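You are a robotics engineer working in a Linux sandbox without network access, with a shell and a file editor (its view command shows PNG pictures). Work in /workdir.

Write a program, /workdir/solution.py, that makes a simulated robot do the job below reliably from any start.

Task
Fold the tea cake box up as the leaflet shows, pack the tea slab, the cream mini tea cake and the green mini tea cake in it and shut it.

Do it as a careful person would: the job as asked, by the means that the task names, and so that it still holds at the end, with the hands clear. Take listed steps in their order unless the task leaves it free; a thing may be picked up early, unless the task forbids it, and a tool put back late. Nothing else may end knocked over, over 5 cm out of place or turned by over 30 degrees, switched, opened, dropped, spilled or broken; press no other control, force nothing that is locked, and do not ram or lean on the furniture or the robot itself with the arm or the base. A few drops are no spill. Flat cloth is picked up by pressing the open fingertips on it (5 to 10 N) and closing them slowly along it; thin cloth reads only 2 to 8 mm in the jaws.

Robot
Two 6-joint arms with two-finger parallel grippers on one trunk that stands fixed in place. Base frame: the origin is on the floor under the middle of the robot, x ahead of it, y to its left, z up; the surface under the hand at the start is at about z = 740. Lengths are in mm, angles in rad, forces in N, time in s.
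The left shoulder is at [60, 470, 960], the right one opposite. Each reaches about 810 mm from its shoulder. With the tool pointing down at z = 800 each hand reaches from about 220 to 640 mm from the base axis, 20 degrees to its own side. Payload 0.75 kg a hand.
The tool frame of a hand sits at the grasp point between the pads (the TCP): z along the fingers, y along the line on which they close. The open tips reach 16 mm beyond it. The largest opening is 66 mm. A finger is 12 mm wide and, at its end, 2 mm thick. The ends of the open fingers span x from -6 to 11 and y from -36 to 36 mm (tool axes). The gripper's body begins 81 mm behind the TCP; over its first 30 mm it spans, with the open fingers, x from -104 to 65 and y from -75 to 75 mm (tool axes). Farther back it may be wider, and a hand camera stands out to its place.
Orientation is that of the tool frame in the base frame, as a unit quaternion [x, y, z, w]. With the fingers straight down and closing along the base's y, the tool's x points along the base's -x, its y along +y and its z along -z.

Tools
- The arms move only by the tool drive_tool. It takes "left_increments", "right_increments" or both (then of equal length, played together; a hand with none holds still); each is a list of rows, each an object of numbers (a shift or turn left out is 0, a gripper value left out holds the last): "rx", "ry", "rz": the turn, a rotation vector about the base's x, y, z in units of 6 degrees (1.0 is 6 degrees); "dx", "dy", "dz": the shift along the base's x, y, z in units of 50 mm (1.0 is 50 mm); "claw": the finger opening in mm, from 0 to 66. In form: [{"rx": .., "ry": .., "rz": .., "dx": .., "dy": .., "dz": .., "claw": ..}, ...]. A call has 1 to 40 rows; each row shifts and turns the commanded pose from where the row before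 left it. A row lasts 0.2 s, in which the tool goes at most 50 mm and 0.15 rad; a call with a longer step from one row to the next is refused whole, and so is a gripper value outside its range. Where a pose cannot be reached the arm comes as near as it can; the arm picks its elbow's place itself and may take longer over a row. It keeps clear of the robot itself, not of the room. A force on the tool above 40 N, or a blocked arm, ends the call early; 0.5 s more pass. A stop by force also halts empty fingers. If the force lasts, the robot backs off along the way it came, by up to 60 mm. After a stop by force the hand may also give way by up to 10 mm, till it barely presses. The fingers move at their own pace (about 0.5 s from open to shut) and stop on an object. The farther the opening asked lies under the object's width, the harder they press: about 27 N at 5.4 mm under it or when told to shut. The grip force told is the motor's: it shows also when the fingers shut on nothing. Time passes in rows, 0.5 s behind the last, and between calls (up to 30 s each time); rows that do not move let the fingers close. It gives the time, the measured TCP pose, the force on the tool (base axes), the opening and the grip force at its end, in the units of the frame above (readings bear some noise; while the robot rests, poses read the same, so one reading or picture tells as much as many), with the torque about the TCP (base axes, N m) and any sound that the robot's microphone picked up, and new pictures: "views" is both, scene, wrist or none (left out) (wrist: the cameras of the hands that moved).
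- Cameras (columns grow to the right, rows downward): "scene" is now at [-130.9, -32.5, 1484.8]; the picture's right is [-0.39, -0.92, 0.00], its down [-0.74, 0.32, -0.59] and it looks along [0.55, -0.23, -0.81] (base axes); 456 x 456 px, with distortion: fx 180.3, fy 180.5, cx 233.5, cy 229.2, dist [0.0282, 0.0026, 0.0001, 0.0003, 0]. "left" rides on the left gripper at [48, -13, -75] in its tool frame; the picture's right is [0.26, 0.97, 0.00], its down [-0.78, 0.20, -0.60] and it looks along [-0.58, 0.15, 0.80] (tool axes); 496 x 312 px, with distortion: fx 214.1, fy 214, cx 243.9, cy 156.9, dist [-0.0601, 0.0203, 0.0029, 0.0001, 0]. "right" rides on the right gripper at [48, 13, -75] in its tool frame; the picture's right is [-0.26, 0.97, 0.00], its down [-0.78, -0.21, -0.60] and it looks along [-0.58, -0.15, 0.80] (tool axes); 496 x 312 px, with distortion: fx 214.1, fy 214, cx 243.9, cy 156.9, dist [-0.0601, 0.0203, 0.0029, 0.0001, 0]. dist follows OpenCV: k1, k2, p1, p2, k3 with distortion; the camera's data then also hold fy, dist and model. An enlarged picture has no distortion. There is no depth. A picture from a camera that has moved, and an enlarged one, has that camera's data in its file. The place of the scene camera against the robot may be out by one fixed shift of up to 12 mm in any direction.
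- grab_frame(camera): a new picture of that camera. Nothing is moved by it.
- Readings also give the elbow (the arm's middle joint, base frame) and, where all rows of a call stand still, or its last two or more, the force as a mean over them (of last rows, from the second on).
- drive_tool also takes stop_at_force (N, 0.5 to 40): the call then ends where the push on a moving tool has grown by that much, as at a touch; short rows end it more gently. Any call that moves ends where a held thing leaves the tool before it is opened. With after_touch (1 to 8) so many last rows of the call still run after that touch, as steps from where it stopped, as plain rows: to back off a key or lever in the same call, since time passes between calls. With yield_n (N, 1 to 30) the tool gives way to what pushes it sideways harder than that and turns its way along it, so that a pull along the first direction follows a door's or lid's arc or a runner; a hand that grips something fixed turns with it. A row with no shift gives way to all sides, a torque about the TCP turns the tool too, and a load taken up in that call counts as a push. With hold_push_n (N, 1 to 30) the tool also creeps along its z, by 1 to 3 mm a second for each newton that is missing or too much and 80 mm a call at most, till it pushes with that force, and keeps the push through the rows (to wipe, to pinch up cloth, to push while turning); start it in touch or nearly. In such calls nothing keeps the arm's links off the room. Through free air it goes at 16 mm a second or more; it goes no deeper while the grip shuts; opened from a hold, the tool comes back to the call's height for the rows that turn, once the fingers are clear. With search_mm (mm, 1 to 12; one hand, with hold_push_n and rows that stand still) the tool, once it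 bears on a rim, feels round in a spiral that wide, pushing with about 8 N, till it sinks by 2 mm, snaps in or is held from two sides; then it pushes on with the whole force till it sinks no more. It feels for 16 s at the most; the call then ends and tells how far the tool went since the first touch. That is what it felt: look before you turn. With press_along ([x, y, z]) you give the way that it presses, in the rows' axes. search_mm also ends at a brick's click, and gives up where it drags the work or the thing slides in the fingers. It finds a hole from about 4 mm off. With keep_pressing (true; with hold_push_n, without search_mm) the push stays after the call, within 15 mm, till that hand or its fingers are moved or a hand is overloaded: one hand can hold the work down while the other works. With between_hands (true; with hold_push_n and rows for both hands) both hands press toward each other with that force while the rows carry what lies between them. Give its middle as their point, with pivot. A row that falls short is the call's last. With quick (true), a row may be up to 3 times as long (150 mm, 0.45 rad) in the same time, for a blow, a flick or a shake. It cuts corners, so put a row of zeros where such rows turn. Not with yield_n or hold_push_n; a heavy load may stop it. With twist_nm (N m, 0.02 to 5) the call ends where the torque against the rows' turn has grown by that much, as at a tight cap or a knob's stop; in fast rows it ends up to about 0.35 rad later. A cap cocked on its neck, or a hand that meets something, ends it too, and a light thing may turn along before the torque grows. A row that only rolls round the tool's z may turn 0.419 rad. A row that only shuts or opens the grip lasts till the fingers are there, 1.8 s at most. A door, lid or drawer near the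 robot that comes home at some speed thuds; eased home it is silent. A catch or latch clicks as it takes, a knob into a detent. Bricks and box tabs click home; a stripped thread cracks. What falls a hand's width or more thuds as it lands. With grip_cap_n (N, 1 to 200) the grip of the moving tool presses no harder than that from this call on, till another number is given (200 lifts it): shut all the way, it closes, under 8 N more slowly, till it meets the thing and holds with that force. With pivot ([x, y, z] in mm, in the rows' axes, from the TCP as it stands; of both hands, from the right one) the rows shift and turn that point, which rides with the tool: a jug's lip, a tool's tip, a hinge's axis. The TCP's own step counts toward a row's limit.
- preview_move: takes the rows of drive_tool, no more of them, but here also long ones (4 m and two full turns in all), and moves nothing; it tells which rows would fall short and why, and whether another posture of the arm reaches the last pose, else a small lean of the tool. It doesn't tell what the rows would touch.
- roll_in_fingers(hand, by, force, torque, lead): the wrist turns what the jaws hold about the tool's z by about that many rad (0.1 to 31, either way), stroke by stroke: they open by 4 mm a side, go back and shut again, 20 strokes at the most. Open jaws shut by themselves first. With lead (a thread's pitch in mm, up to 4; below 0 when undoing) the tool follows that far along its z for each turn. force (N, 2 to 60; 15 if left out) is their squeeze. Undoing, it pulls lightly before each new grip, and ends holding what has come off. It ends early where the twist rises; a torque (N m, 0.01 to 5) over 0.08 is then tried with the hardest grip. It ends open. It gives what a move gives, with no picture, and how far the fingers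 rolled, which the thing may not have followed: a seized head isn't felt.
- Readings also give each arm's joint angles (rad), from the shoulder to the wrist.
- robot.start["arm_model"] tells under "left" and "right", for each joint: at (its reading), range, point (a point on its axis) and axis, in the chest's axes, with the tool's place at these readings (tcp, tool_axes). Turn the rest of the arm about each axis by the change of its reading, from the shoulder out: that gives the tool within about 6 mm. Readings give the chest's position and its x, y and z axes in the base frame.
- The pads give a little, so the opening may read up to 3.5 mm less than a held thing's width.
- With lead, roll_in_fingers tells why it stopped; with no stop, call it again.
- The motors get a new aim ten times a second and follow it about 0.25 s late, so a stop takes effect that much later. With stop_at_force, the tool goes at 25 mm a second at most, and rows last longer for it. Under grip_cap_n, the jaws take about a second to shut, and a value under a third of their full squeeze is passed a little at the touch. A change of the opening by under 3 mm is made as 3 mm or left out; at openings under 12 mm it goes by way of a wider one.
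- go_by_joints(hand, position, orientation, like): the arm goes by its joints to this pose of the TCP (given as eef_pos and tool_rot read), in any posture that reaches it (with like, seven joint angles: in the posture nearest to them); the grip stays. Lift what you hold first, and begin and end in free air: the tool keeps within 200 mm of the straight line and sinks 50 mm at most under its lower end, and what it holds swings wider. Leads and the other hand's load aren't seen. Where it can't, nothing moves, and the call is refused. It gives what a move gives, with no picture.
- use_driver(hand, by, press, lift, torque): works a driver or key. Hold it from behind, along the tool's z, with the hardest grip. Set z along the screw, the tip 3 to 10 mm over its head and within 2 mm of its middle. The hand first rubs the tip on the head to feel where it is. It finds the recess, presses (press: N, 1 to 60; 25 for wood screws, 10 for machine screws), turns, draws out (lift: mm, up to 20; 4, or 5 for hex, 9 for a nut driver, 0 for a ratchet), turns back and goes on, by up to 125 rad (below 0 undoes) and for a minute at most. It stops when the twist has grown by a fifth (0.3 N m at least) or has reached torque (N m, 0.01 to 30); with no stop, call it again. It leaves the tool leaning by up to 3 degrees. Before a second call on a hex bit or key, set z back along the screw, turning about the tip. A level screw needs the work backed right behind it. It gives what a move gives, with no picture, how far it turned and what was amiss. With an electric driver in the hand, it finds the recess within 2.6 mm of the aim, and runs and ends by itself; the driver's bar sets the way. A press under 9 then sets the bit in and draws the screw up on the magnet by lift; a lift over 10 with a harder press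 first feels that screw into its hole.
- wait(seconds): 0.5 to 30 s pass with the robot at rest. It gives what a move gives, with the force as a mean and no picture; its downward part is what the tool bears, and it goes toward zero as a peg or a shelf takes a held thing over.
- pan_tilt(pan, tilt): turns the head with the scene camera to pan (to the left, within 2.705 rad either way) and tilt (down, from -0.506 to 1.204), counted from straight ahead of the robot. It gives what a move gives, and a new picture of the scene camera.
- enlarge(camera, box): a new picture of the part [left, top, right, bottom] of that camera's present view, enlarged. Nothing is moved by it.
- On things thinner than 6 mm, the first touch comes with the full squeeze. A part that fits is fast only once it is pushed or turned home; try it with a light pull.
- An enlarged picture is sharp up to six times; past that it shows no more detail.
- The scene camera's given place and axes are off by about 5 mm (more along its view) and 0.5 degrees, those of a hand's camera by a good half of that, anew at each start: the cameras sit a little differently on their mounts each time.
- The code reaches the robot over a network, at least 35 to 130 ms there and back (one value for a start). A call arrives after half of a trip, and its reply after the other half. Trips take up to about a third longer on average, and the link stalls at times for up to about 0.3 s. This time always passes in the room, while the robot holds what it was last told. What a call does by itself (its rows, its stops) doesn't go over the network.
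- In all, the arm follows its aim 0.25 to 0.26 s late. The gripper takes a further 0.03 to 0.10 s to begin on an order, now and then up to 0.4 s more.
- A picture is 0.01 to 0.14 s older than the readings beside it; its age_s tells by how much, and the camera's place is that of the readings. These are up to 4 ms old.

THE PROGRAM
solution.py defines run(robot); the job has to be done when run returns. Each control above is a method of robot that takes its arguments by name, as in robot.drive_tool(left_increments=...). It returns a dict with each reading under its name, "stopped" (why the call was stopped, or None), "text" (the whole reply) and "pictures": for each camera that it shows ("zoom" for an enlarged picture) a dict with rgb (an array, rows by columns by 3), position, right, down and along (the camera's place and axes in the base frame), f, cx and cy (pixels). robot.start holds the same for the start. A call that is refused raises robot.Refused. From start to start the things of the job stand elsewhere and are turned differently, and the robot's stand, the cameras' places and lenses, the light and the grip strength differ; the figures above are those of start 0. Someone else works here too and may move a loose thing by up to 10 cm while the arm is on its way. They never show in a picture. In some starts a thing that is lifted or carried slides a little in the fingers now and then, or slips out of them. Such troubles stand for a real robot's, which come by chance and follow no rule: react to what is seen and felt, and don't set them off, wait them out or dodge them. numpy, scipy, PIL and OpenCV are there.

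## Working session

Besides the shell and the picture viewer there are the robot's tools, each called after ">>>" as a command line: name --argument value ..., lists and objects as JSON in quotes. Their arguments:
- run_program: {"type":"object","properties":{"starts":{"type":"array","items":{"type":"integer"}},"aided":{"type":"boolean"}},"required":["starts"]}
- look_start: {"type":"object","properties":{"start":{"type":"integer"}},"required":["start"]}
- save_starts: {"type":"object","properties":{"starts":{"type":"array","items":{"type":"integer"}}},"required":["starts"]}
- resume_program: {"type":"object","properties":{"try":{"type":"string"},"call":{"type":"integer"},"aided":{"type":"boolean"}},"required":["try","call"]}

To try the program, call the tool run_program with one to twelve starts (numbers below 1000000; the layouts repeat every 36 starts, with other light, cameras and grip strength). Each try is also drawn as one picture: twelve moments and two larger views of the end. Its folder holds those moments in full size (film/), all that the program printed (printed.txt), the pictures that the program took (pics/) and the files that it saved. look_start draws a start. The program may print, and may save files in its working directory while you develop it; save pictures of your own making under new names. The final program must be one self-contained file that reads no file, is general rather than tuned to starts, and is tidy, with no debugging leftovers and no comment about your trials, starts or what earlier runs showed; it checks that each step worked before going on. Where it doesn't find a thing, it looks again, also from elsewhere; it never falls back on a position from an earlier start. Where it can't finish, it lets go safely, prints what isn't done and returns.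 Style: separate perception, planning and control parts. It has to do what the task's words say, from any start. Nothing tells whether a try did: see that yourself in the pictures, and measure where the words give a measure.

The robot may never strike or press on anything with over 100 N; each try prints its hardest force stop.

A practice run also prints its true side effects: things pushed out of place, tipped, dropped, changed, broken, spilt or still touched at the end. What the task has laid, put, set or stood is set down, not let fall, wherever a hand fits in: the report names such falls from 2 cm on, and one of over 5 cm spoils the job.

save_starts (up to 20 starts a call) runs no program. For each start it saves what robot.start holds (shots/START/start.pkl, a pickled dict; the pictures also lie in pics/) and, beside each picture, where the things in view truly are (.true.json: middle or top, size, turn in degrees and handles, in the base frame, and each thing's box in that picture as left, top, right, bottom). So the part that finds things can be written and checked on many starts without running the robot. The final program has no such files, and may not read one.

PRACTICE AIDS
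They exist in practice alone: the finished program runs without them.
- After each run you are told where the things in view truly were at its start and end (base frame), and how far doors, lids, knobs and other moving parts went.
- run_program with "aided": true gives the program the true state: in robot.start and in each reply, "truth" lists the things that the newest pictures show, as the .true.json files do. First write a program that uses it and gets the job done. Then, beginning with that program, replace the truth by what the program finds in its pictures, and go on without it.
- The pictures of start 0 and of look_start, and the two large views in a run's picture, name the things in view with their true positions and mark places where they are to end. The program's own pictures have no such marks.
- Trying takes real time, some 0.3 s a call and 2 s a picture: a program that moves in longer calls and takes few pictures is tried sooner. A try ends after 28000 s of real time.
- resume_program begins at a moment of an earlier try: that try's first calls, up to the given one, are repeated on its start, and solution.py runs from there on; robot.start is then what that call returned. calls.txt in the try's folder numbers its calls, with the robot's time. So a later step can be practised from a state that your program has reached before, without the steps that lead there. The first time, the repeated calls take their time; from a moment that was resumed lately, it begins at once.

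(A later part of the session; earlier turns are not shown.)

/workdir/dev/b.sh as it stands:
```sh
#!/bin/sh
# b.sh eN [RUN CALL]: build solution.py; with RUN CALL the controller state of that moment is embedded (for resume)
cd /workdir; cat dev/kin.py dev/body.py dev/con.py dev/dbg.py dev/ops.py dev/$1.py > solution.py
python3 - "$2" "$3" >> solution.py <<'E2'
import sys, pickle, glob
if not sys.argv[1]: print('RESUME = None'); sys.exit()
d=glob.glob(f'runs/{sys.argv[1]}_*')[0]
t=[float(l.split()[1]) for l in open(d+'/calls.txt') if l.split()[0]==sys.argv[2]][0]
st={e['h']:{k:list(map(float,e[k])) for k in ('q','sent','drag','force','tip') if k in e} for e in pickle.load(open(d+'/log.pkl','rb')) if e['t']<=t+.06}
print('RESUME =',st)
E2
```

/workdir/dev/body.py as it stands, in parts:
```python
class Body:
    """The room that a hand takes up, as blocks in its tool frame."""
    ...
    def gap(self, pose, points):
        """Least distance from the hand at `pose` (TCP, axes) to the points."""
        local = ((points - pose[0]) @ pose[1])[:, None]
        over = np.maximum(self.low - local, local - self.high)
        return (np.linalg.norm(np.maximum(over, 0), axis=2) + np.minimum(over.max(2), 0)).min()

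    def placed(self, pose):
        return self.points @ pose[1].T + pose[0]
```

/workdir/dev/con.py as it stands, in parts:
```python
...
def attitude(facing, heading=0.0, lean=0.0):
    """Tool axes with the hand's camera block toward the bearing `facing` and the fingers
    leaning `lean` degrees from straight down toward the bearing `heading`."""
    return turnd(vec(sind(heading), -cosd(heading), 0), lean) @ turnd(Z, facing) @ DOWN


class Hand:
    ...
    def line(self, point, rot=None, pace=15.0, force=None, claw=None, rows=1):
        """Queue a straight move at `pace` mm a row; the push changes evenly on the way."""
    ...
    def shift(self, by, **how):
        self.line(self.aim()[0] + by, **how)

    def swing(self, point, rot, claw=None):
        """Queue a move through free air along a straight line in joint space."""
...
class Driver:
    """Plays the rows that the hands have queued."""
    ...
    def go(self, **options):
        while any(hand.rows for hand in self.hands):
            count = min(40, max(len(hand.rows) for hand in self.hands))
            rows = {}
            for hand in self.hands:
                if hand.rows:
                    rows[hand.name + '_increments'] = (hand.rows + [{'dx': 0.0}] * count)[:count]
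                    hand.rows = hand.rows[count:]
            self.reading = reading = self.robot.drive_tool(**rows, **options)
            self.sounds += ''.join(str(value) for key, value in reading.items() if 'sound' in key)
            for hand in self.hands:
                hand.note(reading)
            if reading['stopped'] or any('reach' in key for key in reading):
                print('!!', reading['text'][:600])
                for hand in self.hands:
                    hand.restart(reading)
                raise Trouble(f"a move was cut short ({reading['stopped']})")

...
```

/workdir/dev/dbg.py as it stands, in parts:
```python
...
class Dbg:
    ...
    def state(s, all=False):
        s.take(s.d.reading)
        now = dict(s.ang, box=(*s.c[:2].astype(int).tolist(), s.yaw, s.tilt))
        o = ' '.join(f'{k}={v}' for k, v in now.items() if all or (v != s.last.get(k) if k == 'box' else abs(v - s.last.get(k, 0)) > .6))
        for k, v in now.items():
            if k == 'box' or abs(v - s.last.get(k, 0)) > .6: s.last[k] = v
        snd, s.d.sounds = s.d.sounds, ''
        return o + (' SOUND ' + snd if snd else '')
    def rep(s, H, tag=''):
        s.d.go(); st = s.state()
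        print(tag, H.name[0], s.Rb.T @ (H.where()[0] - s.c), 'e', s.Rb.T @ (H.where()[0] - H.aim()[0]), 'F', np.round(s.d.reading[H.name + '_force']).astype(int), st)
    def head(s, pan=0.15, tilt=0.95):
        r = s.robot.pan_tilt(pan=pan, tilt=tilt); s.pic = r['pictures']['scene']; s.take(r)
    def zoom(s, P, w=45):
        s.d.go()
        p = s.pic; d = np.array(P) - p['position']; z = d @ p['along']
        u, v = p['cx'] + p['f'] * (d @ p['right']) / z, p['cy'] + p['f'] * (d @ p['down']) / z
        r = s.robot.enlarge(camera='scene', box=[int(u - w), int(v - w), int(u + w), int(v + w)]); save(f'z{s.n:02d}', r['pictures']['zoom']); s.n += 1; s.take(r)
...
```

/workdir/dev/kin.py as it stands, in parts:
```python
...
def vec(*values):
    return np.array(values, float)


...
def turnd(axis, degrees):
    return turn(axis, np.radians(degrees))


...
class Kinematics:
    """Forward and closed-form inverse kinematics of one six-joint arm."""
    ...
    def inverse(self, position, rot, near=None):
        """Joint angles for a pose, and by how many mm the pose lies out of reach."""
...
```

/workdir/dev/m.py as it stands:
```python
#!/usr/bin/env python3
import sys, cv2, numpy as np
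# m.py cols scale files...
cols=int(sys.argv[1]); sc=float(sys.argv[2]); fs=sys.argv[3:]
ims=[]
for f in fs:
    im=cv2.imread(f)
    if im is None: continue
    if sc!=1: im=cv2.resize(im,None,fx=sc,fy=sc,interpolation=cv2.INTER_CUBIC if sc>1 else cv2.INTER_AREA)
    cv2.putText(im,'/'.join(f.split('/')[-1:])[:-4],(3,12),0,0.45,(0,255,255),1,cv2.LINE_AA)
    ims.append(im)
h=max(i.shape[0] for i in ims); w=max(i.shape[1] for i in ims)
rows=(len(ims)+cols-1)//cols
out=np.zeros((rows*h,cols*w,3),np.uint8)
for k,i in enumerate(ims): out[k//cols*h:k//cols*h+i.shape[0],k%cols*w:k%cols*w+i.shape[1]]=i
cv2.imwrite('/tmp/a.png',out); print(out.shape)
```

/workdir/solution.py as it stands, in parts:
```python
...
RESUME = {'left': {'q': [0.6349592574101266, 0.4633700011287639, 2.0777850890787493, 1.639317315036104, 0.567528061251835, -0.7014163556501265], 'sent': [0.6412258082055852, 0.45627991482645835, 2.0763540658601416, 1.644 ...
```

View /workdir/runs/026_start5/film.png

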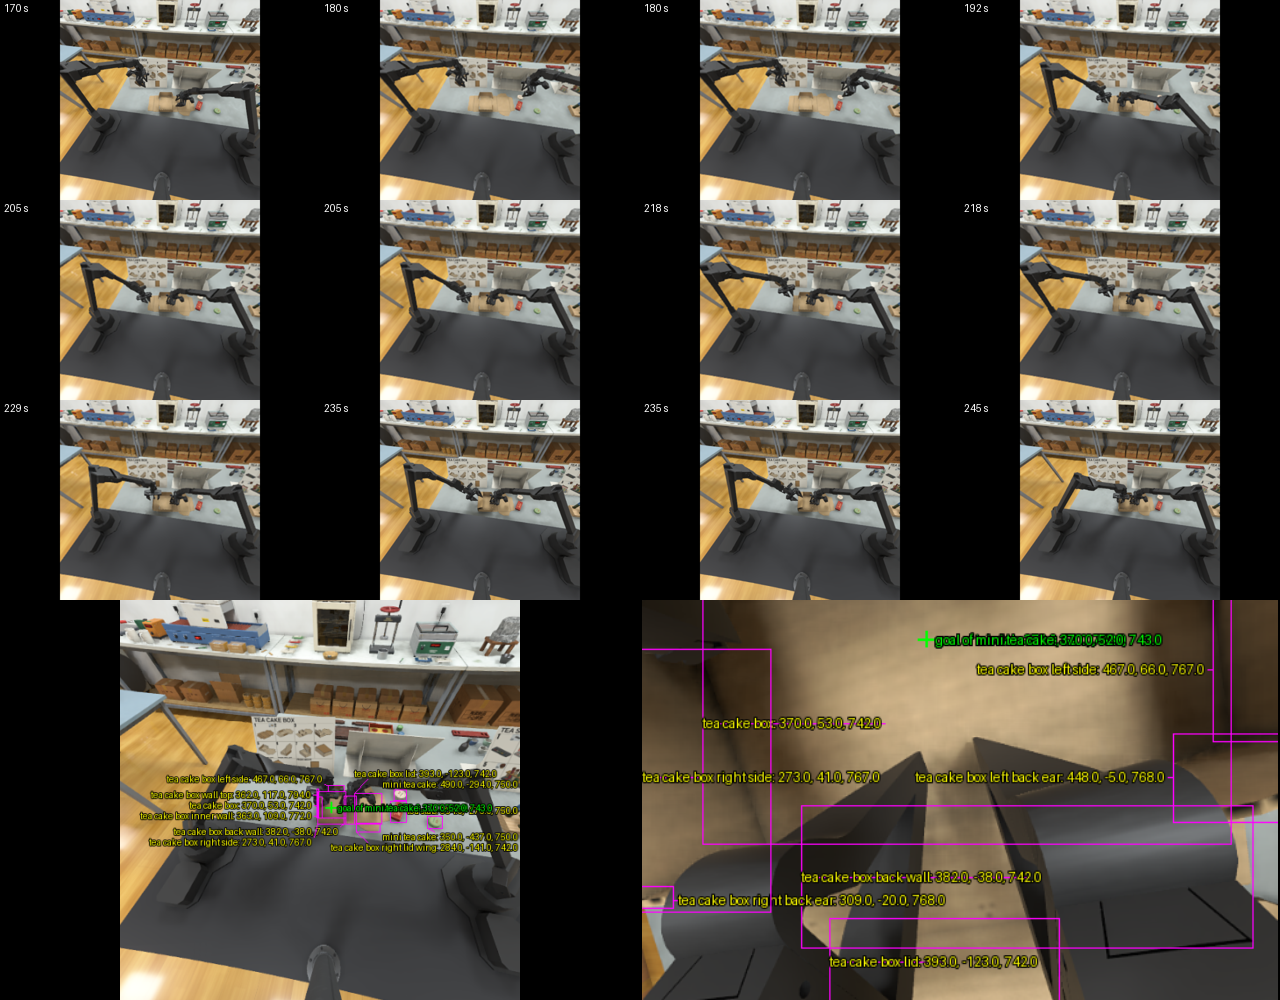

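```bash
cd /workdir && cat runs/026_start5/printed.txt | head -60; ls runs/026_start5 runs/026_start5/film; ls start0 start0/pics pics
```

```text
roll90 l [ 3.7 46.8 49.7] e [3.7 1.3 2.1] F [-3  5  7] inn=79.0 top=7.7 fw=88.8 Nbe=87.0 Fbe=79.9 Ffe=87.5 Nfe=89.4 NS=82.8 FS=76.9 box=(370, 53, 7.0, 0)
   r, th 41 85 open 54.2 F 6
roll l [ 4.3 46.5 46.6] e [4.3 0.9 2.3] F [-1  4  8] inn=84.8 fw=89.4 FS=78.1
   r, th 41 92 open 52.0 F 6
roll l [ 4.8 46.1 44.5] e [4.8 0.1 3.5] F [-1  3  8] inn=87.8 fw=90.9 Nfe=94.2 FS=79.2
   r, th 42 97 open 51.5 F 10
roll l [ 5.3 46.2 41.4] e [ 5.3 -0.2  2.8] F [-1  3 12] inn=92.7 Nfe=98.4 FS=80.3
   r, th 42 103 open 49.8 F 14
roll l [-3.7 55.6 24.1] e [ -3.7   8.4 -11.8] F [-2  3  4] inn=117.2 top=13.8 fw=89.6 Nfe=89.5 NS=84.1 FS=84.1
   r, th 42 133 open 47.0 F 14
   near: hands=7
roll l [-2.3 56.2 20.1] e [-2.3  2.2 -3.8] F [-4  7 14] inn=119.7 top=28.8 NS=85.5 FS=85.5
   r, th 44 150 open 29.8 F 14
   near: hands=-2
!! time: 245.1
left_eef_pos: [362.5, 113.2, 765.4]
left_tool_rot: [-0.06, 0.993, 0.104, -0.012]
left_force: [1.2, -3.0, -0.7]
left_torque: [-0.15, -0.18, 0.02]
left_opening: 22.2
left_gripper_force: 3.5
left_joint angles: [0.909, 0.792, 0.0, 1.37, -0.105, 1.168, 1.079]
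left_elbow: [217.0, 268.0, 1128.1]
right_eef_pos: [377.0, -2.2, 759.0]
right_tool_rot: [0.642, 0.727, 0.161, -0.183]
right_force: [-0.6, -0.1, 2.4]
right_torque: [0.04, -0.07, 0.02]
right_opening: 20.0
right_gripper_force: 0.0
right_joint angles: [0.85, 0.829, 0.0, 1.401, 0.613, 0.665, 1.854]
right_elbow: [232.9, -274.0, 1119.0]
le
Traceback (most recent call last):
  File "solution.py", line 470, in run
    o.tuck(); o.park(L); d.go(); o.lift(R, 70); g.zoom(W(0, 0, 20))
    ~~~~~~^^
  File "solution.py", line 463, in tuck
    pose(min(178, th + 12), F); g.rep(L, 'roll')
                                ~~~~~^^^^^^^^^^^
  File "solution.py", line 312, in rep
    s.d.go(); st = s.state()
    ~~~~~~^^
  File "solution.py", line 349, in go
    _go(self, **o)
    ~~~^^^^^^^^^^^
  File "solution.py", line 266, in go
    raise Trouble(f"a move was cut short ({reading['stopped']})")
<run_path>.Trouble: a move was cut short (stopped in row 2 (left hand): the held thing left the tool; the commanded pose is now the measured one)
runs/026_start5:
calls.txt
film
film.png
log.pkl
pics
printed.txt
solution.py

runs/026_start5/film:
00_170s.png
01_180s.png
02_180s.png
03_192s.png
04_205s.png
05_205s.png
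06_218s.png
07_218s.png
08_229s.png
09_235s.png
10_235s.png
11_245s.png
pics:

start0:
pics

start0/pics:
000_left.json
000_left.png
000_right.json
000_right.png
000_scene.json
000_scene.png
```

```bash
cd /workdir && tail -3 runs/026_start5/calls.txt && cat > dev/e19.py <<'EOF'
def run(robot):
    d = Driver(robot); L, R = d.hands; g = Dbg(d); g.head()
    W = lambda *p: g.c + g.Rb @ vec(*p)
    R.tip = vec(-2.5, 0, 16)
    R.shift(0 * X, force=-8 * Z, rows=2); g.rep(R, 'hold')
    for claw in (18, 14, 10, 6, 0):
        try:
            L.shift(0 * X, claw=claw, rows=4); g.rep(L, f'pinch {claw}')
        except Trouble: pass
        print(d.reading['left_opening'], d.reading['left_gripper_force'], g.state())
    g.zoom(W(0, 60, 20))
    L.shift(0 * X, claw=30, rows=4); g.rep(L, 'open'); L.shift(70 * Z); L.swing(vec(380, 240, 930), attitude(90, -90, 10)); g.rep(L, 'up')
    R.shift(0 * X, force=0 * Z, rows=2); R.shift(80 * Z); R.swing(vec(380, -240, 930), attitude(-90, 90, 10)); g.rep(R, 'up')
    g.zoom(W(0, 0, 20)); print(g.state(True))
EOF
sh dev/b.sh e19
```

```text
91 240.9 s drive_tool
92 242.8 s drive_tool
93 245.1 s drive_tool
```

>>> resume_program --try "026_start5" --call 93 --aided true

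```text
start 5: the program ran to its end; ended at 266 s after 12 calls; force stops 0; side effects: none; picture: runs/027_start5/film.png
truly, at the start (base frame, mm): tea cake box middle [394.0, 104.0, 741.0], turned 177.0 degrees; tea slab middle [381.0, -268.0, 750.0], turned 155.0 degrees; tea cake box inside top [393.0, 102.0, 743.0], turned 177.0 degrees; mini tea cake middle [490.0, -294.0, 750.0], turned -36.0 degrees; mini tea cake middle [350.0, -437.0, 750.0], turned 154.0 degrees; tea cake box back wall middle [389.0, 12.0, 741.0], turned to -0.0 degrees (shut 90.0, open 0.0); tea cake box right back ear middle [268.0, 19.0, 741.0], turned to 0.0 degrees (shut 90.0, open 0.0); tea cake box right side middle [272.0, 110.0, 741.0], turned to 0.0 degrees (shut 90.0, open 0.0); tea cake box lid middle [385.0, -74.0, 741.0], turned to -0.0 degrees (shut 90.0, open 0.0); tea cake box right lid wing middle [274.0, -71.0, 741.0], turned to 0.0 degrees (shut 90.0, open 0.0); tea cake box front wall middle [398.0, 196.0, 741.0], turned to -0.0 degrees (shut 90.0, open 0.0); tea cake box right front ear middle [277.0, 202.0, 741.0], turned to -0.0 degrees (shut 90.0, open 0.0); tea cake box left back ear middle [510.0, 7.0, 741.0], turned to 0.0 degrees (shut 90.0, open 0.0); tea cake box left side middle [515.0, 98.0, 741.0], turned to 0.0 degrees (shut 90.0, open 0.0); tea cake box wall top middle [400.0, 224.0, 741.0], turned to -0.0 degrees (shut 90.0, open 0.0); tea cake box left lid wing middle [495.0, -83.0, 741.0], turned to 0.0 degrees (shut 90.0, open 0.0)
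truly, at the end (base frame, mm): tea cake box middle [367.0, 70.0, 742.0], turned -171.0 degrees; tea slab middle [384.0, -276.0, 750.0], turned 159.0 degrees; tea cake box inside top [367.0, 69.0, 743.0], turned -171.0 degrees; mini tea cake middle [490.0, -294.0, 750.0], turned -36.0 degrees; mini tea cake middle [350.0, -437.0, 750.0], turned 154.0 degrees; tea cake box wall top middle [352.0, 167.0, 785.0], turned to 30.1 degrees (shut 90.0, open 0.0); tea cake box inner wall middle [356.0, 144.0, 794.0], turned to 82.6 degrees (shut 90.0, open 0.0); tea cake box front wall middle [355.0, 151.0, 761.0], turned to 52.2 degrees (shut 90.0, open 0.0); tea cake box lid flap middle [405.0, -187.0, 742.0], turned to 0.0 degrees (shut 90.0, open 0.0); tea cake box right front ear middle [288.0, 124.0, 770.0], turned to 86.1 degrees (shut 90.0, open 0.0); tea cake box lid middle [393.0, -106.0, 742.0], turned to 0.2 degrees (shut 90.0, open 0.0); tea cake box right lid wing middle [284.0, -125.0, 742.0], turned to 0.2 degrees (shut 90.0, open 0.0); tea cake box left side middle [465.0, 85.0, 767.0], turned to 83.3 degrees (shut 90.0, open 0.0); tea cake box left lid wing middle [503.0, -93.0, 742.0], turned to 0.3 degrees (shut 90.0, open 0.0); tea cake box right side middle [269.0, 56.0, 767.0], turned to 83.3 degrees (shut 90.0, open 0.0); leaflet middle [647.0, 286.0, 873.0], turned -81.0 degrees
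truly, parts that move: tea cake box back wall turns from 90 (shut) to 0 (open) degrees: -0 at the start, -0.1 to 3.7 on the way, -0.1 at the end; tea cake box right back ear turns from 90 (shut) to 0 (open) degrees: 0 at the start, 0 to 87 on the way, 86.5 at the end; tea cake box right side turns from 90 (shut) to 0 (open) degrees: 0 at the start, 0 to 87.8 on the way, 83.3 at the end; tea cake box lid turns from 90 (shut) to 0 (open) degrees: -0 at the start, -0.2 to 0.2 on the way, 0.2 at the end; tea cake box right lid wing turns from 90 (shut) to 0 (open) degrees: 0 at the start, 0 to 0.2 on the way, 0.2 at the end; tea cake box front wall turns from 90 (shut) to 0 (open) degrees: -0 at the start, -0 to 91.3 on the way, 52.2 at the end; tea cake box right front ear turns from 90 (shut) to 0 (open) degrees: -0 at the start, -0 to 90 on the way, 86.1 at the end; tea cake box left back ear turns from 90 (shut) to 0 (open) degrees: 0 at the start, 0 to 79.9 on the way, 79.5 at the end
t_opening: 17.2
left_gripper_force: 5.4
left_joint angles: [0.909, 0.789, 0.0, 1.372, -0.106, 1.175, 1.075]
left_elbow: [217.0, 268.9, 1129.0]
right_eef_pos: [377.1, -2.0, 759.4]
right_tool_rot: [0.641, 0.728, 0.161, -0.183]
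right_force: [-1.6, -2.5, 3.4]
right_mean force: [1.17, 1.15, 8.3]
right_torque: [0.01, -0.1, -0.04]
right_opening: 20.0
right_gripper_force: 0.1
right_joint angles: [0.85, 0.8
17.2 5.4 top=48.5 bw=1.6 box=(370, 54, 8.0, 2)
   near: hands=-1
!! time: 250.8
left_eef_pos: [362.5, 114.3, 768.2]
left_tool_rot: [-0.057, 0.993, 0.106, -0.013]
left_force: [-0.8, 1.3, 0.1]
left_mean force: [-0.82, 1.34, 1.59]
left_torque: [-0.18, -0.06, -0.08]
left_opening: 14.2
left_gripper_force: 2.3
left_joint angles: [0.908, 0.787, 0.0, 1.372, -0.106, 1.176, 1.072]
left_elbow: [216.9, 269.1, 1130.1]
right_eef_pos: [378.0, -2.6, 759.8]
right_tool_rot: [0.641, 0.728, 0.161, -0.183]
right_force: [-1.4, -2.0, 1.0]
right_mean force: [-1.86, -2.53, 2.41]
right_torque: [0.06, -0.07, -0.03]
right_opening: 20.0
right_gripper_force: 0.1
right_joint angles: [0.848,
14.2 2.3 inn=120.9 top=53.6 bw=2.7 box=(370, 53, 8.0, 3)
   near: hands=-0
!! time: 252.4
left_eef_pos: [362.7, 114.6, 768.5]
left_tool_rot: [-0.057, 0.993, 0.106, -0.014]
left_force: [-1.0, 0.3, 3.6]
left_mean force: [-0.45, 1.23, 2.17]
left_torque: [-0.88, 0.08, -0.12]
left_opening: 9.0
left_gripper_force: 28.8
left_joint angles: [0.906, 0.787, 0.0, 1.372, -0.105, 1.176, 1.07]
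left_elbow: [217.0, 269.8, 1130.1]
right_eef_pos: [378.7, -3.0, 760.1]
right_tool_rot: [0.641, 0.728, 0.161, -0.182]
right_force: [-1.8, -2.0, 1.3]
right_mean force: [-1.37, -2.15, 1.04]
right_torque: [0.05, -0.06, -0.05]
right_opening: 20.0
right_gripper_force: 0.1
right_joint angles: [0.846, 0
9.0 28.8 inn=121.9 top=57.4 box=(371, 52, 8.0, 3)
   near: hands=0
pinch 6 l [-2.  66.6 13.2] e [ 0.2 -0.   0.3] F [-2  2  2] inn=120.8 top=58.5 bw=3.4
9.2 17.3 
   near: hands=0
pinch 0 l [-1.9 66.5 13.6] e [ 0.3 -0.1  0.7] F [-3  4  4] box=(371, 52, 8.0, 4)
8.8 33.2 
   near: hands=0
open l [-1.6 59.1 14. ] e [-0.3  0.5  1.1] F [-1  2  1] inn=113.8 fw=89.0 top=40.7 bw=2.0 Nfe=89.5 box=(370, 60, 9.0, 2)
   near: hands=3
up l [ 40.2 167.2 188.1] e [ 0.8  1.3 -1.9] F [ 5 -4  0] inn=82.6 fw=52.2 bw=-0.1 NS=83.3 FS=83.3 Nfe=86.1 box=(367, 70, 9.0, 0)
up r [ -35.3 -309.5  187.1] e [ 0.3 -1.3 -2.9] F [5 4 1] top=30.1
inn=82.6 fw=52.2 top=30.1 bw=-0.1 Nbe=86.5 Fbe=79.5 NS=83.3 FS=83.3 lid=0.2 Nw=0.2 Fw=0.3 flap=0.0 Nfe=86.1 box=(367, 70, 9.0, 0)
```

```bash
cd /workdir && cut -c1-190 runs/025_start5/printed.txt | head -60; grep -n -i "sound\|click" runs/027_start5/printed.txt | head; python3 dev/m.py 2 1 runs/027_start5/z00.png runs/027_start5/z01.png
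```

```text
zero left [ -3.1 -13.7   5.2   0.1   2.9  -7.2]
zero right [-4.6 -9.9  9.4 -2.3  1.2  2.2]
hold r [ 1.7 82.9  3.4] e [-3.3  0.9  0.4] F [ 0 -1 17] Ffe=80.8 Nfe=86.0 FS=78.7 NS=83.2 Nbe=87.0 Fbe=79.9 box=(369, 51, 7.0, 0)
down l [ -1.9 180.4   0.8] e [-1.9  0.4  3.8] F [-6  9 24] 
in 11 l [ -1.9 168.9   1.3] e [-1.9 -3.1  0.5] F [ 2  8 -1] 
arc l [ -1.1 151.4  40.3] e [-1.1 -5.6  6.7] F [-7 16  9] inn=38.4 top=14.2
   polar [51.8 49.8]
off l [ -0.7 179.2   0.8] e [-0.7 -0.8  0. ] F [ 1 -1  5] inn=13.4 top=0.0
hold r [  0.1 -14.1   3.3] e [ 0.2 -1.1  0.3] F [-4 -4 21] box=(369, 52, 7.0, 0)
in 5 l [ -3.4 166.    1.1] e [-3.2 -5.1  0.3] F [2 0 0] inn=16.0
push40 l [ -2.5 143.8  35.1] e [-1.2 -6.6  3.8] F [-1  5 -5] inn=37.0 top=8.2 fw=9.1 box=(370, 53, 7.0, 0)
push94 l [  0.7 116.1  36.6] e [ 1.9  4.6 -1.3] F [-5 12  2] inn=76.2 top=15.9 fw=12.7
push170.0 l [ 0.4 81.1  9.8] e [ 1.6  3.4 -0.9] F [-5  7  7] inn=154.7 top=19.3 fw=-0.0
flat l [ 0.5 80.   5.6] e [1.8 2.9 0.9] F [-5  9 22] top=25.5
done l [ -2.2 142.   99.5] e [-1.   0.3  1.2] F [-1  0 -3] inn=85.3 top=9.8
grip l [ -0.1 125.1  31.5] e [-0.1  2.1 -0.5] F [-5  8  4] inn=83.7 top=7.6
lifted l [  0.1 109.6  70.1] e [ 0.1  4.8 -1.6] F [-1  4 -8] inn=40.7 fw=43.0
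let go l [ -0.6 115.6  51.9] e [-0.6  1.6 -2.1] F [ 0 -1  1] inn=66.5 fw=17.5
hold r [  0.5 -50.3   3.3] e [ 0.5 -0.3  0.3] F [ 2  1 21] 
raise70 l [ 0.4 58.3 62.8] e [ 0.4 -0.1  0.3] F [ 4  0 -4] Ffe=82.9 inn=67.2 top=8.4 fw=66.6 FS=77.4
raise89 l [ 0.3 48.6 68.9] e [0.3 1.2 0.2] F [1 2 2] Ffe=87.5 fw=82.7 Nfe=88.3 FS=76.5
roll90 l [ 3.9 48.9 51.2] e [3.9 1.1 3.5] F [-4  6  4] Ffe=89.7 inn=80.0 top=6.3 fw=88.3 Nfe=89.3
roll120 l [ 6.4 49.7 46.3] e [ 6.4 -0.1 10.7] F [-6 10 12] Ffe=92.5 inn=91.7 top=8.4 fw=90.9 Nfe=94.5 FS=79.4
   near: hands=12
roll150 l [ 7.6 53.1 42. ] e [ 7.6 -3.1 16.2] F [-6 10 17] Ffe=90.7 inn=106.0 top=11.0 Nfe=91.0 FS=81.4
   near: hands=9
roll178 l [ 7.4 57.2 41.8] e [ 7.4 -7.2 21.6] F [ 1  1 14] inn=112.6 top=13.7 FS=82.8
   near: hands=17
pinch l [ 7.4 59.3 42. ] e [ 7.4 -5.1 21.7] F [-1  3 16] inn=116.5 top=16.6 FS=83.9 NS=84.0
21.0
   near: hands=17
open l [ 6.7 59.8 42. ] e [ 6.7 -4.6 21.7] F [ 1 -1  1] Ffe=89.3 inn=113.6 top=14.2 fw=88.4 Nfe=89.4
up l [ 2.1 64.9 81.8] e [2.1 0.5 1.6] F [-1  0 -3] Ffe=81.1 inn=85.2 top=9.9 fw=51.0 Nfe=86.1 FS=78.8 NS=83.2
up r [ -25.9 -291.2  188.6] e [-0.1  0.9 -1.4] F [ 5  4 -1] 
(456, 912, 3)
```

View /tmp/a.png

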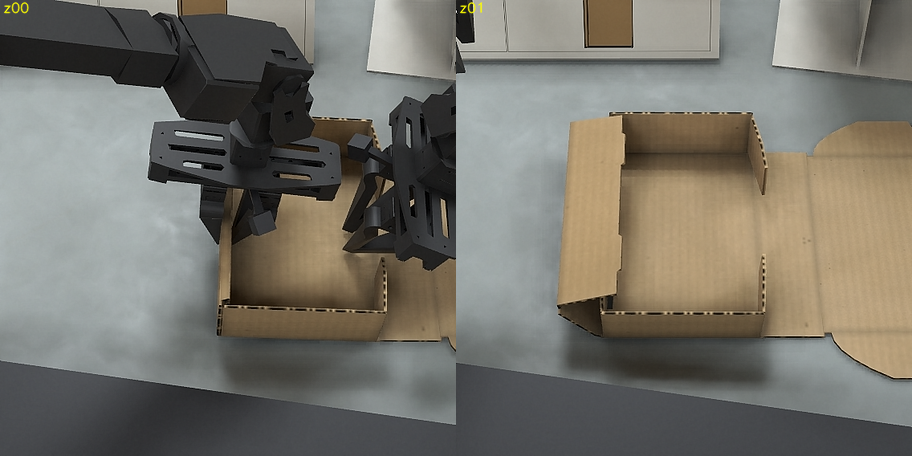

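```bash
cd /workdir && cat runs/027_start5/calls.txt | tail -14; cat dev/dry.py; cat > /tmp/s1.py <<'EOF'
exec(open('dev/kin.py').read()); exec(open('dev/body.py').read()); exec(open('dev/con.py').read())
import itertools
c=vec(371,52,740); Rb=turnd(Z,8)
KL,KR=Kinematics(1),Kinematics(-1)
for xl in (0,45,-45):
    rl=Rb@attitude(0); pl=c+Rb@vec(xl,63,14)-rl@vec(2.5,0,16)
    BL,BR=Body(1,11),Body(-1,0); ptsL=BL.placed((pl,rl))
    out=[]
    for x,f,h,l in itertools.product((-85,85),range(-120,91,30),range(0,360,30),(15,25,35)):
        r=Rb@attitude(f,h,l); p=c+Rb@vec(x,63,54)-r@vec(2.5,0,16)
        q,sh=KR.inverse(p,r)
        if sh>-8 or (q<KR.LIMITS[:,0]+.05).any() or (q>KR.LIMITS[:,1]-.05).any() or abs(q[4])<.25: continue
        pts=BR.placed((p,r))
        out.append((round(min(BL.gap((pl,rl),pts),BR.gap((p,r),ptsL))),round(np.maximum(pts[:,0]-185,pts[:,2]-833).min()),x,f,h,l,round(sh)))
    for l in (15,25,35): print(xl,l,sorted([o for o in out if o[5]==l])[::-1][:4])
EOF
python3 /tmp/s1.py
```

```text
92 242.8 s drive_tool
93 245.1 s drive_tool
94 246.1 s pan_tilt
95 247.2 s drive_tool
96 248.9 s drive_tool
97 250.8 s drive_tool
98 252.4 s drive_tool
99 253.8 s drive_tool
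100 255.4 s drive_tool
101 255.5 s enlarge
102 257.4 s drive_tool
103 262.0 s drive_tool
104 266.2 s drive_tool
105 266.2 s enlarge
# dry run with a perfect kinematic robot: checks reach, clearances, code errors
import sys, pickle, json, glob, os; sys.path.insert(0,'/workdir')
import solution as S, numpy as np
from scipy.spatial.transform import Rotation as Rot
os.makedirs('/tmp/dry',exist_ok=True); os.chdir('/tmp/dry')
class Fake:
    class Refused(Exception): pass
    def __init__(s,n,box=None):
        s.start=pickle.load(open(f'/workdir/shots/{n}/start.pkl','rb')); s.t=0
        d=json.load(open(f'/workdir/shots/{n}/pics/000_scene.true.json')); s.start['truth']=d if isinstance(d,list) else d.get('things',d)
        if box:
            for t in s.start['truth']:
                if t['name']=='tea cake box': t['centre'][:2]=box[:2]; t['yaw']=180+box[2]
        if '-p' in sys.argv:
            for h,g in (('left',1),('right',-1)):
                R=S.attitude(90*g,-90*g,10); p=S.vec(380,240*g,945)
                s.start[h+'_eef_pos']=p; s.start[h+'_tool_rot']=Rot.from_matrix(R).as_quat(); s.start[h+'_joint angles']=np.insert(S.Kinematics(g).inverse(p,R)[0],2,0)
        s.r=dict(s.start,stopped=None); s.calls=0
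        for h in ('left','right'): s.r[h+'_joint angles']=np.array(s.r[h+'_joint angles'],float)
    def drive_tool(s,**k):
        s.calls+=1; s.r=dict(s.r)
        for h,g in (('left',1),('right',-1)):
            rows=k.get(h+'_increments') or []
            p=np.array(s.r[h+'_eef_pos'],float); R=Rot.from_quat(s.r[h+'_tool_rot']); q=s.r[h+'_joint angles'][S.Hand.JOINTS]
            for w in rows:
                p=p+50*np.array([w.get(a,0) for a in ('dx','dy','dz')]); R=Rot.from_rotvec(np.radians(6)*np.array([w.get(a,0) for a in ('rx','ry','rz')]))*R
                q=S.Kinematics(g).inverse(p,R.as_matrix(),q)[0]
                if 'claw' in w: s.r[h+'_opening']=w['claw']
            s.r[h+'_eef_pos']=p; s.r[h+'_tool_rot']=R.as_quat(); s.r[h+'_joint angles']=np.insert(q,2,0)
            if rows: n=len(rows)
        s.t+=n*.2+.6; return s.r
    def pan_tilt(s,**k): return s.r
    def wait(s,**k): return s.r
    def grab_frame(s,**k): return s.r
    def enlarge(s,**k): return dict(s.r,pictures=dict(zoom=s.r['pictures']['scene']))
S.Hand.SLACK=S.Hand.SLACK*0; S.Kinematics.sag=lambda s,q:0*q; S.Hand.STIFFNESS=S.Hand.STIFFNESS*1e6
if hasattr(S,'Dbg') and '-v' not in sys.argv:
    S.Dbg.rep=lambda s,H,tag='':(s.d.go(),print(tag,end='; '))
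if hasattr(S,'Ops'):
    _drag=S.Ops.drag
    def drag(s,H,v):
        _drag(s,H,v)
        for t in f.start['truth']:
            if t['name']=='tea cake box': t['centre'][:2]=t['centre'][:2]+v[:2]
        s.g.take(f.start)
    S.Ops.drag=drag
a=[v for v in sys.argv[1:] if v not in ('-v','-p')]
f=Fake(int(a[0]),[float(v) for v in a[1:]]); S.run(f); print('\ncalls',f.calls,'time',f.t)
0 15 [(3, 29, -85, 90, 0, 15, -14), (3, 29, -85, -90, 0, 15, -19), (1, 29, -85, 60, 0, 15, -14), (0, 29, -85, -30, 30, 15, -39)]
0 25 [(20, 12, -85, 90, 0, 25, -28), (20, 12, -85, -90, 0, 25, -33), (16, 10, -85, 60, 0, 25, -28), (15, 11, -85, -90, 30, 25, -71)]
0 35 [(26, -7, -85, 90, 0, 35, -40), (23, -7, -85, 90, 30, 35, -93), (22, -8, -85, -120, 0, 35, -45), (20, -10, -85, 60, 0, 35, -40)]
45 15 [(45, 29, -85, -60, 0, 15, -18), (42, 29, -85, 90, 0, 15, -14), (42, 29, -85, 60, 0, 15, -14), (42, 29, -85, -90, 0, 15, -19)]
45 25 [(59, 12, -85, 90, 0, 25, -28), (59, 12, -85, -90, 0, 25, -33), (58, 11, -85, -120, 0, 25, -33), (56, 10, -85, 60, 0, 25, -28)]
45 35 [(69, -7, -85, 90, 0, 35, -40), (65, -8, -85, -120, 0, 35, -45), (64, -7, -85, 90, 30, 35, -93), (62, -4, -85, 0, 0, 35, -42)]
-45 15 [(-17, 31, -85, 60, 30, 15, -36), (-20, 34, -85, -120, 30, 15, -41), (-20, 29, -85, -30, 30, 15, -39), (-23, 29, -85, 60, 0, 15, -14)]
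-45 25 [(-9, 18, -85, 60, 30, 25, -66), (-10, 15, -85, -30, 30, 25, -69), (-11, 12, -85, -120, 30, 25, -71), (-14, 26, -85, 0, 60, 25, -82)]
-45 35 [(-5, 3, -85, -30, 30, 35, -95), (-5, -7, -85, 90, 0, 35, -40), (-6, -10, -85, 60, 0, 35, -40), (-8, 159, 85, 90, 60, 35, -15)]
```

```bash
cd /workdir && cat > dev/e19.py <<'EOF'
def run(robot):
    d = Driver(robot); L, R = d.hands; g = Dbg(d); g.head()
    for H in d.hands:
        for k, v in RESUME[H.name].items(): setattr(H, k, np.array(v))
    W = lambda *p: g.c + g.Rb @ vec(*p)
    def rep(H, tag):
        while True:
            try: g.rep(H, tag); break
            except Trouble: pass
        print('     L', d.reading['left_opening'], d.reading['left_gripper_force'])
    L.shift(-4 * Z, rows=3); rep(L, 'down')
    L.shift(0 * Z, claw=12, rows=4); rep(L, 'loose')
    R.tip = vec(2.5, 0, 16)
    R.shift(0 * X, force=0 * Z, rows=2); R.shift(vec(0, -25, 70)); R.line(W(-84, -20, 75), g.Rb @ attitude(-90, 0, 24), claw=0); R.line(W(-84, 62, 70)); R.line(W(-84, 62, 56), pace=4); rep(R, 'over')
    for F in (5, 10, 15, 20, 24, 28):
        R.line(W(-84, 62, 54), force=-F * Z, rows=3); rep(R, f'press {F}')
    g.zoom(W(0, 60, 20))
    L.shift(0 * X, claw=0, rows=4); rep(L, 'pinch')
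    L.shift(0 * X, claw=30, rows=4); rep(L, 'open')
    R.shift(0 * X, force=0 * Z, rows=2); R.shift(20 * Z); R.shift(vec(0, -100, 20)); R.swing(vec(380, -240, 930), attitude(-90, 90, 10)); g.rep(R, 'up')
    L.shift(70 * Z); L.swing(vec(380, 240, 930), attitude(90, -90, 10)); g.rep(L, 'up')
    g.zoom(W(0, 0, 20)); print(g.state(True))
EOF
sed -i "s/print('!!', reading\['text'\]\[:600\])/print('!!', reading['stopped'], [v for k, v in reading.items() if 'reach' in k])/" dev/con.py
sh dev/b.sh e19 027 100
```

```text
(no output)
```

>>> resume_program --try "027_start5" --call 100 --aided true

```text
start 5: the program crashed; ended at 271 s after 9 calls; force stops 1, the hardest at 40 N; side effects: cake box is still touched; cake box front is still touched; cake box inner is still touched; picture: runs/028_start5/film.png
truly, at the start (base frame, mm): tea cake box middle [394.0, 104.0, 741.0], turned 177.0 degrees; tea slab middle [381.0, -268.0, 750.0], turned 155.0 degrees; tea cake box inside top [393.0, 102.0, 743.0], turned 177.0 degrees; mini tea cake middle [490.0, -294.0, 750.0], turned -36.0 degrees; mini tea cake middle [350.0, -437.0, 750.0], turned 154.0 degrees; tea cake box back wall middle [389.0, 12.0, 741.0], turned to -0.0 degrees (shut 90.0, open 0.0); tea cake box right back ear middle [268.0, 19.0, 741.0], turned to 0.0 degrees (shut 90.0, open 0.0); tea cake box right side middle [272.0, 110.0, 741.0], turned to 0.0 degrees (shut 90.0, open 0.0); tea cake box lid middle [385.0, -74.0, 741.0], turned to -0.0 degrees (shut 90.0, open 0.0); tea cake box right lid wing middle [274.0, -71.0, 741.0], turned to 0.0 degrees (shut 90.0, open 0.0); tea cake box front wall middle [398.0, 196.0, 741.0], turned to -0.0 degrees (shut 90.0, open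 0.0); tea cake box right front ear middle [277.0, 202.0, 741.0], turned to -0.0 degrees (shut 90.0, open 0.0); tea cake box left back ear middle [510.0, 7.0, 741.0], turned to 0.0 degrees (shut 90.0, open 0.0); tea cake box left side middle [515.0, 98.0, 741.0], turned to 0.0 degrees (shut 90.0, open 0.0); tea cake box wall top middle [400.0, 224.0, 741.0], turned to -0.0 degrees (shut 90.0, open 0.0); tea cake box left lid wing middle [495.0, -83.0, 741.0], turned to 0.0 degrees (shut 90.0, open 0.0)
truly, at the end (base frame, mm): tea cake box middle [407.0, 105.0, 741.0], turned -169.0 degrees; tea slab middle [385.0, -277.0, 750.0], turned 160.0 degrees; tea cake box inside top [407.0, 103.0, 743.0], turned -169.0 degrees; mini tea cake middle [350.0, -437.0, 750.0], turned 154.0 degrees; tea cake box inner wall middle [396.0, 164.0, 770.0], turned to 120.1 degrees (shut 90.0, open 0.0); tea cake box wall top middle [395.0, 167.0, 793.0], turned to 59.4 degrees (shut 90.0, open 0.0); tea cake box right back ear middle [351.0, 28.0, 767.0], turned to 86.6 degrees (shut 90.0, open 0.0); tea cake box right side middle [311.0, 87.0, 767.0], turned to 87.9 degrees (shut 90.0, open 0.0); tea cake box right front ear middle [328.0, 154.0, 768.0], turned to 90.0 degrees (shut 90.0, open 0.0); tea cake box back wall middle [424.0, 15.0, 742.0], turned to 0.1 degrees (shut 90.0, open 0.0); tea cake box left side middle [503.0, 123.0, 767.0], turned to 87.9 degrees (shut 90.0, open 0.0); tea cake box lid middle [441.0, -70.0, 742.0], turned to -0.1 degrees (shut 90.0, open 0.0); tea cake box right lid wing middle [332.0, -94.0, 742.0], turned to 0.1 degrees (shut 90.0, open 0.0); tea cake box lid flap middle [456.0, -151.0, 742.0], turned to 0.0 degrees (shut 90.0, open 0.0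); leaflet middle [647.0, 286.0, 873.0], turned -81.0 degrees; leaflet middle [681.0, -200.0, 873.0], turned 90.0 degrees
truly, parts that move: tea cake box back wall turns from 90 (shut) to 0 (open) degrees: -0 at the start, -0 to 3.7 on the way, 0.1 at the end; tea cake box right back ear turns from 90 (shut) to 0 (open) degrees: 0 at the start, 0 to 87 on the way, 86.6 at the end; tea cake box right side turns from 90 (shut) to 0 (open) degrees: 0 at the start, 0 to 87.9 on the way, 87.9 at the end; tea cake box lid turns from 90 (shut) to 0 (open) degrees: -0 at the start, -0.1 to 0.3 on the way, -0.1 at the end; tea cake box right lid wing turns from 90 (shut) to 0 (open) degrees: 0 at the start, 0 to 0.1 on the way, 0.1 at the end; tea cake box front wall turns from 90 (shut) to 0 (open) degrees: -0 at the start, -0 to -0 on the way, -0 at the end; tea cake box right front ear turns from 90 (shut) to 0 (open) degrees: -0 at the start, -0 to 90 on the way, 90 at the end; tea cake box left back ear turns from 90 (shut) to 0 (open) degrees: 0 at the start, 0 to 79.8 on the way, 79.6 at the end
 hands=2
loose l [-2.3 64.6 12.2] e [ 1.7 -3.3  3.3] F [ 3 -2 -1] inn=121.5 top=53.8 box=(373, 51, 8.0, 3)
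     L 12.5 5.5
   near: hands=1
!! stopped in row 5 (left hand): the held thing left the tool; the commanded pose is now the measured one []
over r [ -6.3 -57.3  38.8] e [0. 0. 0.] F [-3 -3  0] top=54.9 box=(373, 50, 8.0, 3)
     L 12.0 4.6
   near: hands=-27
!! None ['row 4 (row 4: the arm would meet the other arm; short by 6.0 mm and 0.0 rad)']
press 5 r [-31.3 -22.3  39.2] e [0. 0. 0.] F [ -4 -10   3] box=(374, 51, 8.0, 3)
     L 12.0 4.1
   near: hands=-27
!! stopped in row 7 (right hand): the arm was blocked (hand on the other arm); the commanded pose is now the measured one []
press 10 r [-34.2 -24.4  23.1] e [0. 0. 0.] F [ 5  7 -2] inn=120.7 top=58.4 bw=0.6 box=(386, 73, 9.0, 1)
     L 13.2 5.4
   near: hands=-26
press 15 r [-48.7 -21.1  13.4] e [ 46.7 -68.7 -40.6] F [ -1 -29   3] inn=120.1 top=59.3 box=(395, 89, 9.0, 1)
     L 14.0 10.7
   near: hands=-31
press 20 r [-51.7 -19.5   7.7] e [ 42.2 -72.7 -46.3] F [ -6 -35  10] box=(404, 101, 10.0, 0)
     L 15.0 17.0
   near: hands=-35
!! stopped in row 3 (right hand): the force on the tool passed its limit at 40 N (the readings are from after the stop) (hand on the other arm); the commanded pose is now the measured one []
press 24 r [-52.1 -19.1   7.6] e [0. 0. 0.] F [3 5 2] box=(407, 105, 11.0, 0)
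     L 15.0 16.8
Traceback (most recent call last):
  File "solution.py", line 482, in run
    R.line(W(-84, 62, 54), force=-F * Z, rows=3); rep(R, f'press {F}')
    ~~~~~~^^^^^^^^^^^^^^^^^^^^^^^^^^^^^^^^^^^^^^
  File "solution.py", line 219, in line
    self.to(p0 + (point - p0) * t, from_rotvec(spin * t) @ r0, f0 + (f1 - f0) * t, claw)
    ~~~~~~~^^^^^^^^^^^^^^^^^^^^^^^^^^^^^^^^^^^^^^^^^^^^^^^^^^^^^^^^^^^^^^^^^^^^^^^^^^^^^
  File "solution.py", line 209, in to
    self.step(self.solve(point, self.aim()[1] if rot is None else rot, self.q), force, claw)
              ~~~~~~~~~~^^^^^^^^^^^^^^^^^^^^^^^^^^^^^^^^^^^^^^^^^^^^^^^^^^^^^^
  File "solution.py", line 188, in solve
    raise Trouble(f'the {self.name} hand cannot reach {np.round(point)} {np.degrees(q)} {short}')
<run_path>.Trouble: the right hand cannot reach [326. 129. 781.] [ 62.7  70.   23.9  10.4  72.7 159.1] -3.7230566296149163
```

```bash
cd /workdir && cut -c1-190 runs/028_start5/printed.txt | head -40; python3 dev/m.py 2 1 runs/028_start5/z00.png runs/028_start5/z01.png
```

```text
   near: hands=-0
down l [-1.4 66.7 12.4] e [ 1.4 -3.   3.4] F [-1  1  7] inn=120.6 top=58.8 bw=3.0 Nbe=86.9 Fbe=79.8 NS=87.9 FS=87.9 box=(372, 49, 8.0, 3)
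     L 8.8 33.2
   near: hands=2
loose l [-2.3 64.6 12.2] e [ 1.7 -3.3  3.3] F [ 3 -2 -1] inn=121.5 top=53.8 box=(373, 51, 8.0, 3)
     L 12.5 5.5
   near: hands=1
!! stopped in row 5 (left hand): the held thing left the tool; the commanded pose is now the measured one []
over r [ -6.3 -57.3  38.8] e [0. 0. 0.] F [-3 -3  0] top=54.9 box=(373, 50, 8.0, 3)
     L 12.0 4.6
   near: hands=-27
!! None ['row 4 (row 4: the arm would meet the other arm; short by 6.0 mm and 0.0 rad)']
press 5 r [-31.3 -22.3  39.2] e [0. 0. 0.] F [ -4 -10   3] box=(374, 51, 8.0, 3)
     L 12.0 4.1
   near: hands=-27
!! stopped in row 7 (right hand): the arm was blocked (hand on the other arm); the commanded pose is now the measured one []
press 10 r [-34.2 -24.4  23.1] e [0. 0. 0.] F [ 5  7 -2] inn=120.7 top=58.4 bw=0.6 box=(386, 73, 9.0, 1)
     L 13.2 5.4
   near: hands=-26
press 15 r [-48.7 -21.1  13.4] e [ 46.7 -68.7 -40.6] F [ -1 -29   3] inn=120.1 top=59.3 box=(395, 89, 9.0, 1)
     L 14.0 10.7
   near: hands=-31
press 20 r [-51.7 -19.5   7.7] e [ 42.2 -72.7 -46.3] F [ -6 -35  10] box=(404, 101, 10.0, 0)
     L 15.0 17.0
   near: hands=-35
!! stopped in row 3 (right hand): the force on the tool passed its limit at 40 N (the readings are from after the stop) (hand on the other arm); the commanded pose is now the measured one []
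press 24 r [-52.1 -19.1   7.6] e [0. 0. 0.] F [3 5 2] box=(407, 105, 11.0, 0)
     L 15.0 16.8
Traceback (most recent call last):
  File "solution.py", line 482, in run
    R.line(W(-84, 62, 54), force=-F * Z, rows=3); rep(R, f'press {F}')
    ~~~~~~^^^^^^^^^^^^^^^^^^^^^^^^^^^^^^^^^^^^^^
  File "solution.py", line 219, in line
    self.to(p0 + (point - p0) * t, from_rotvec(spin * t) @ r0, f0 + (f1 - f0) * t, claw)
    ~~~~~~~^^^^^^^^^^^^^^^^^^^^^^^^^^^^^^^^^^^^^^^^^^^^^^^^^^^^^^^^^^^^^^^^^^^^^^^^^^^^^
  File "solution.py", line 209, in to[ WARN:0@0.029] global loadsave.cpp:275 findDecoder imread_('runs/028_start5/z00.png'): can't open/read file: check file path/integrity
[ WARN:0@0.029] global loadsave.cpp:275 findDecoder imread_('runs/028_start5/z01.png'): can't open/read file: check file path/integrity
Traceback (most recent call last):
  File "/workdir/dev/m.py", line 12, in <module>
    h=max(i.shape[0] for i in ims); w=max(i.shape[1] for i in ims)
ValueError: max() iterable argument is empty
```

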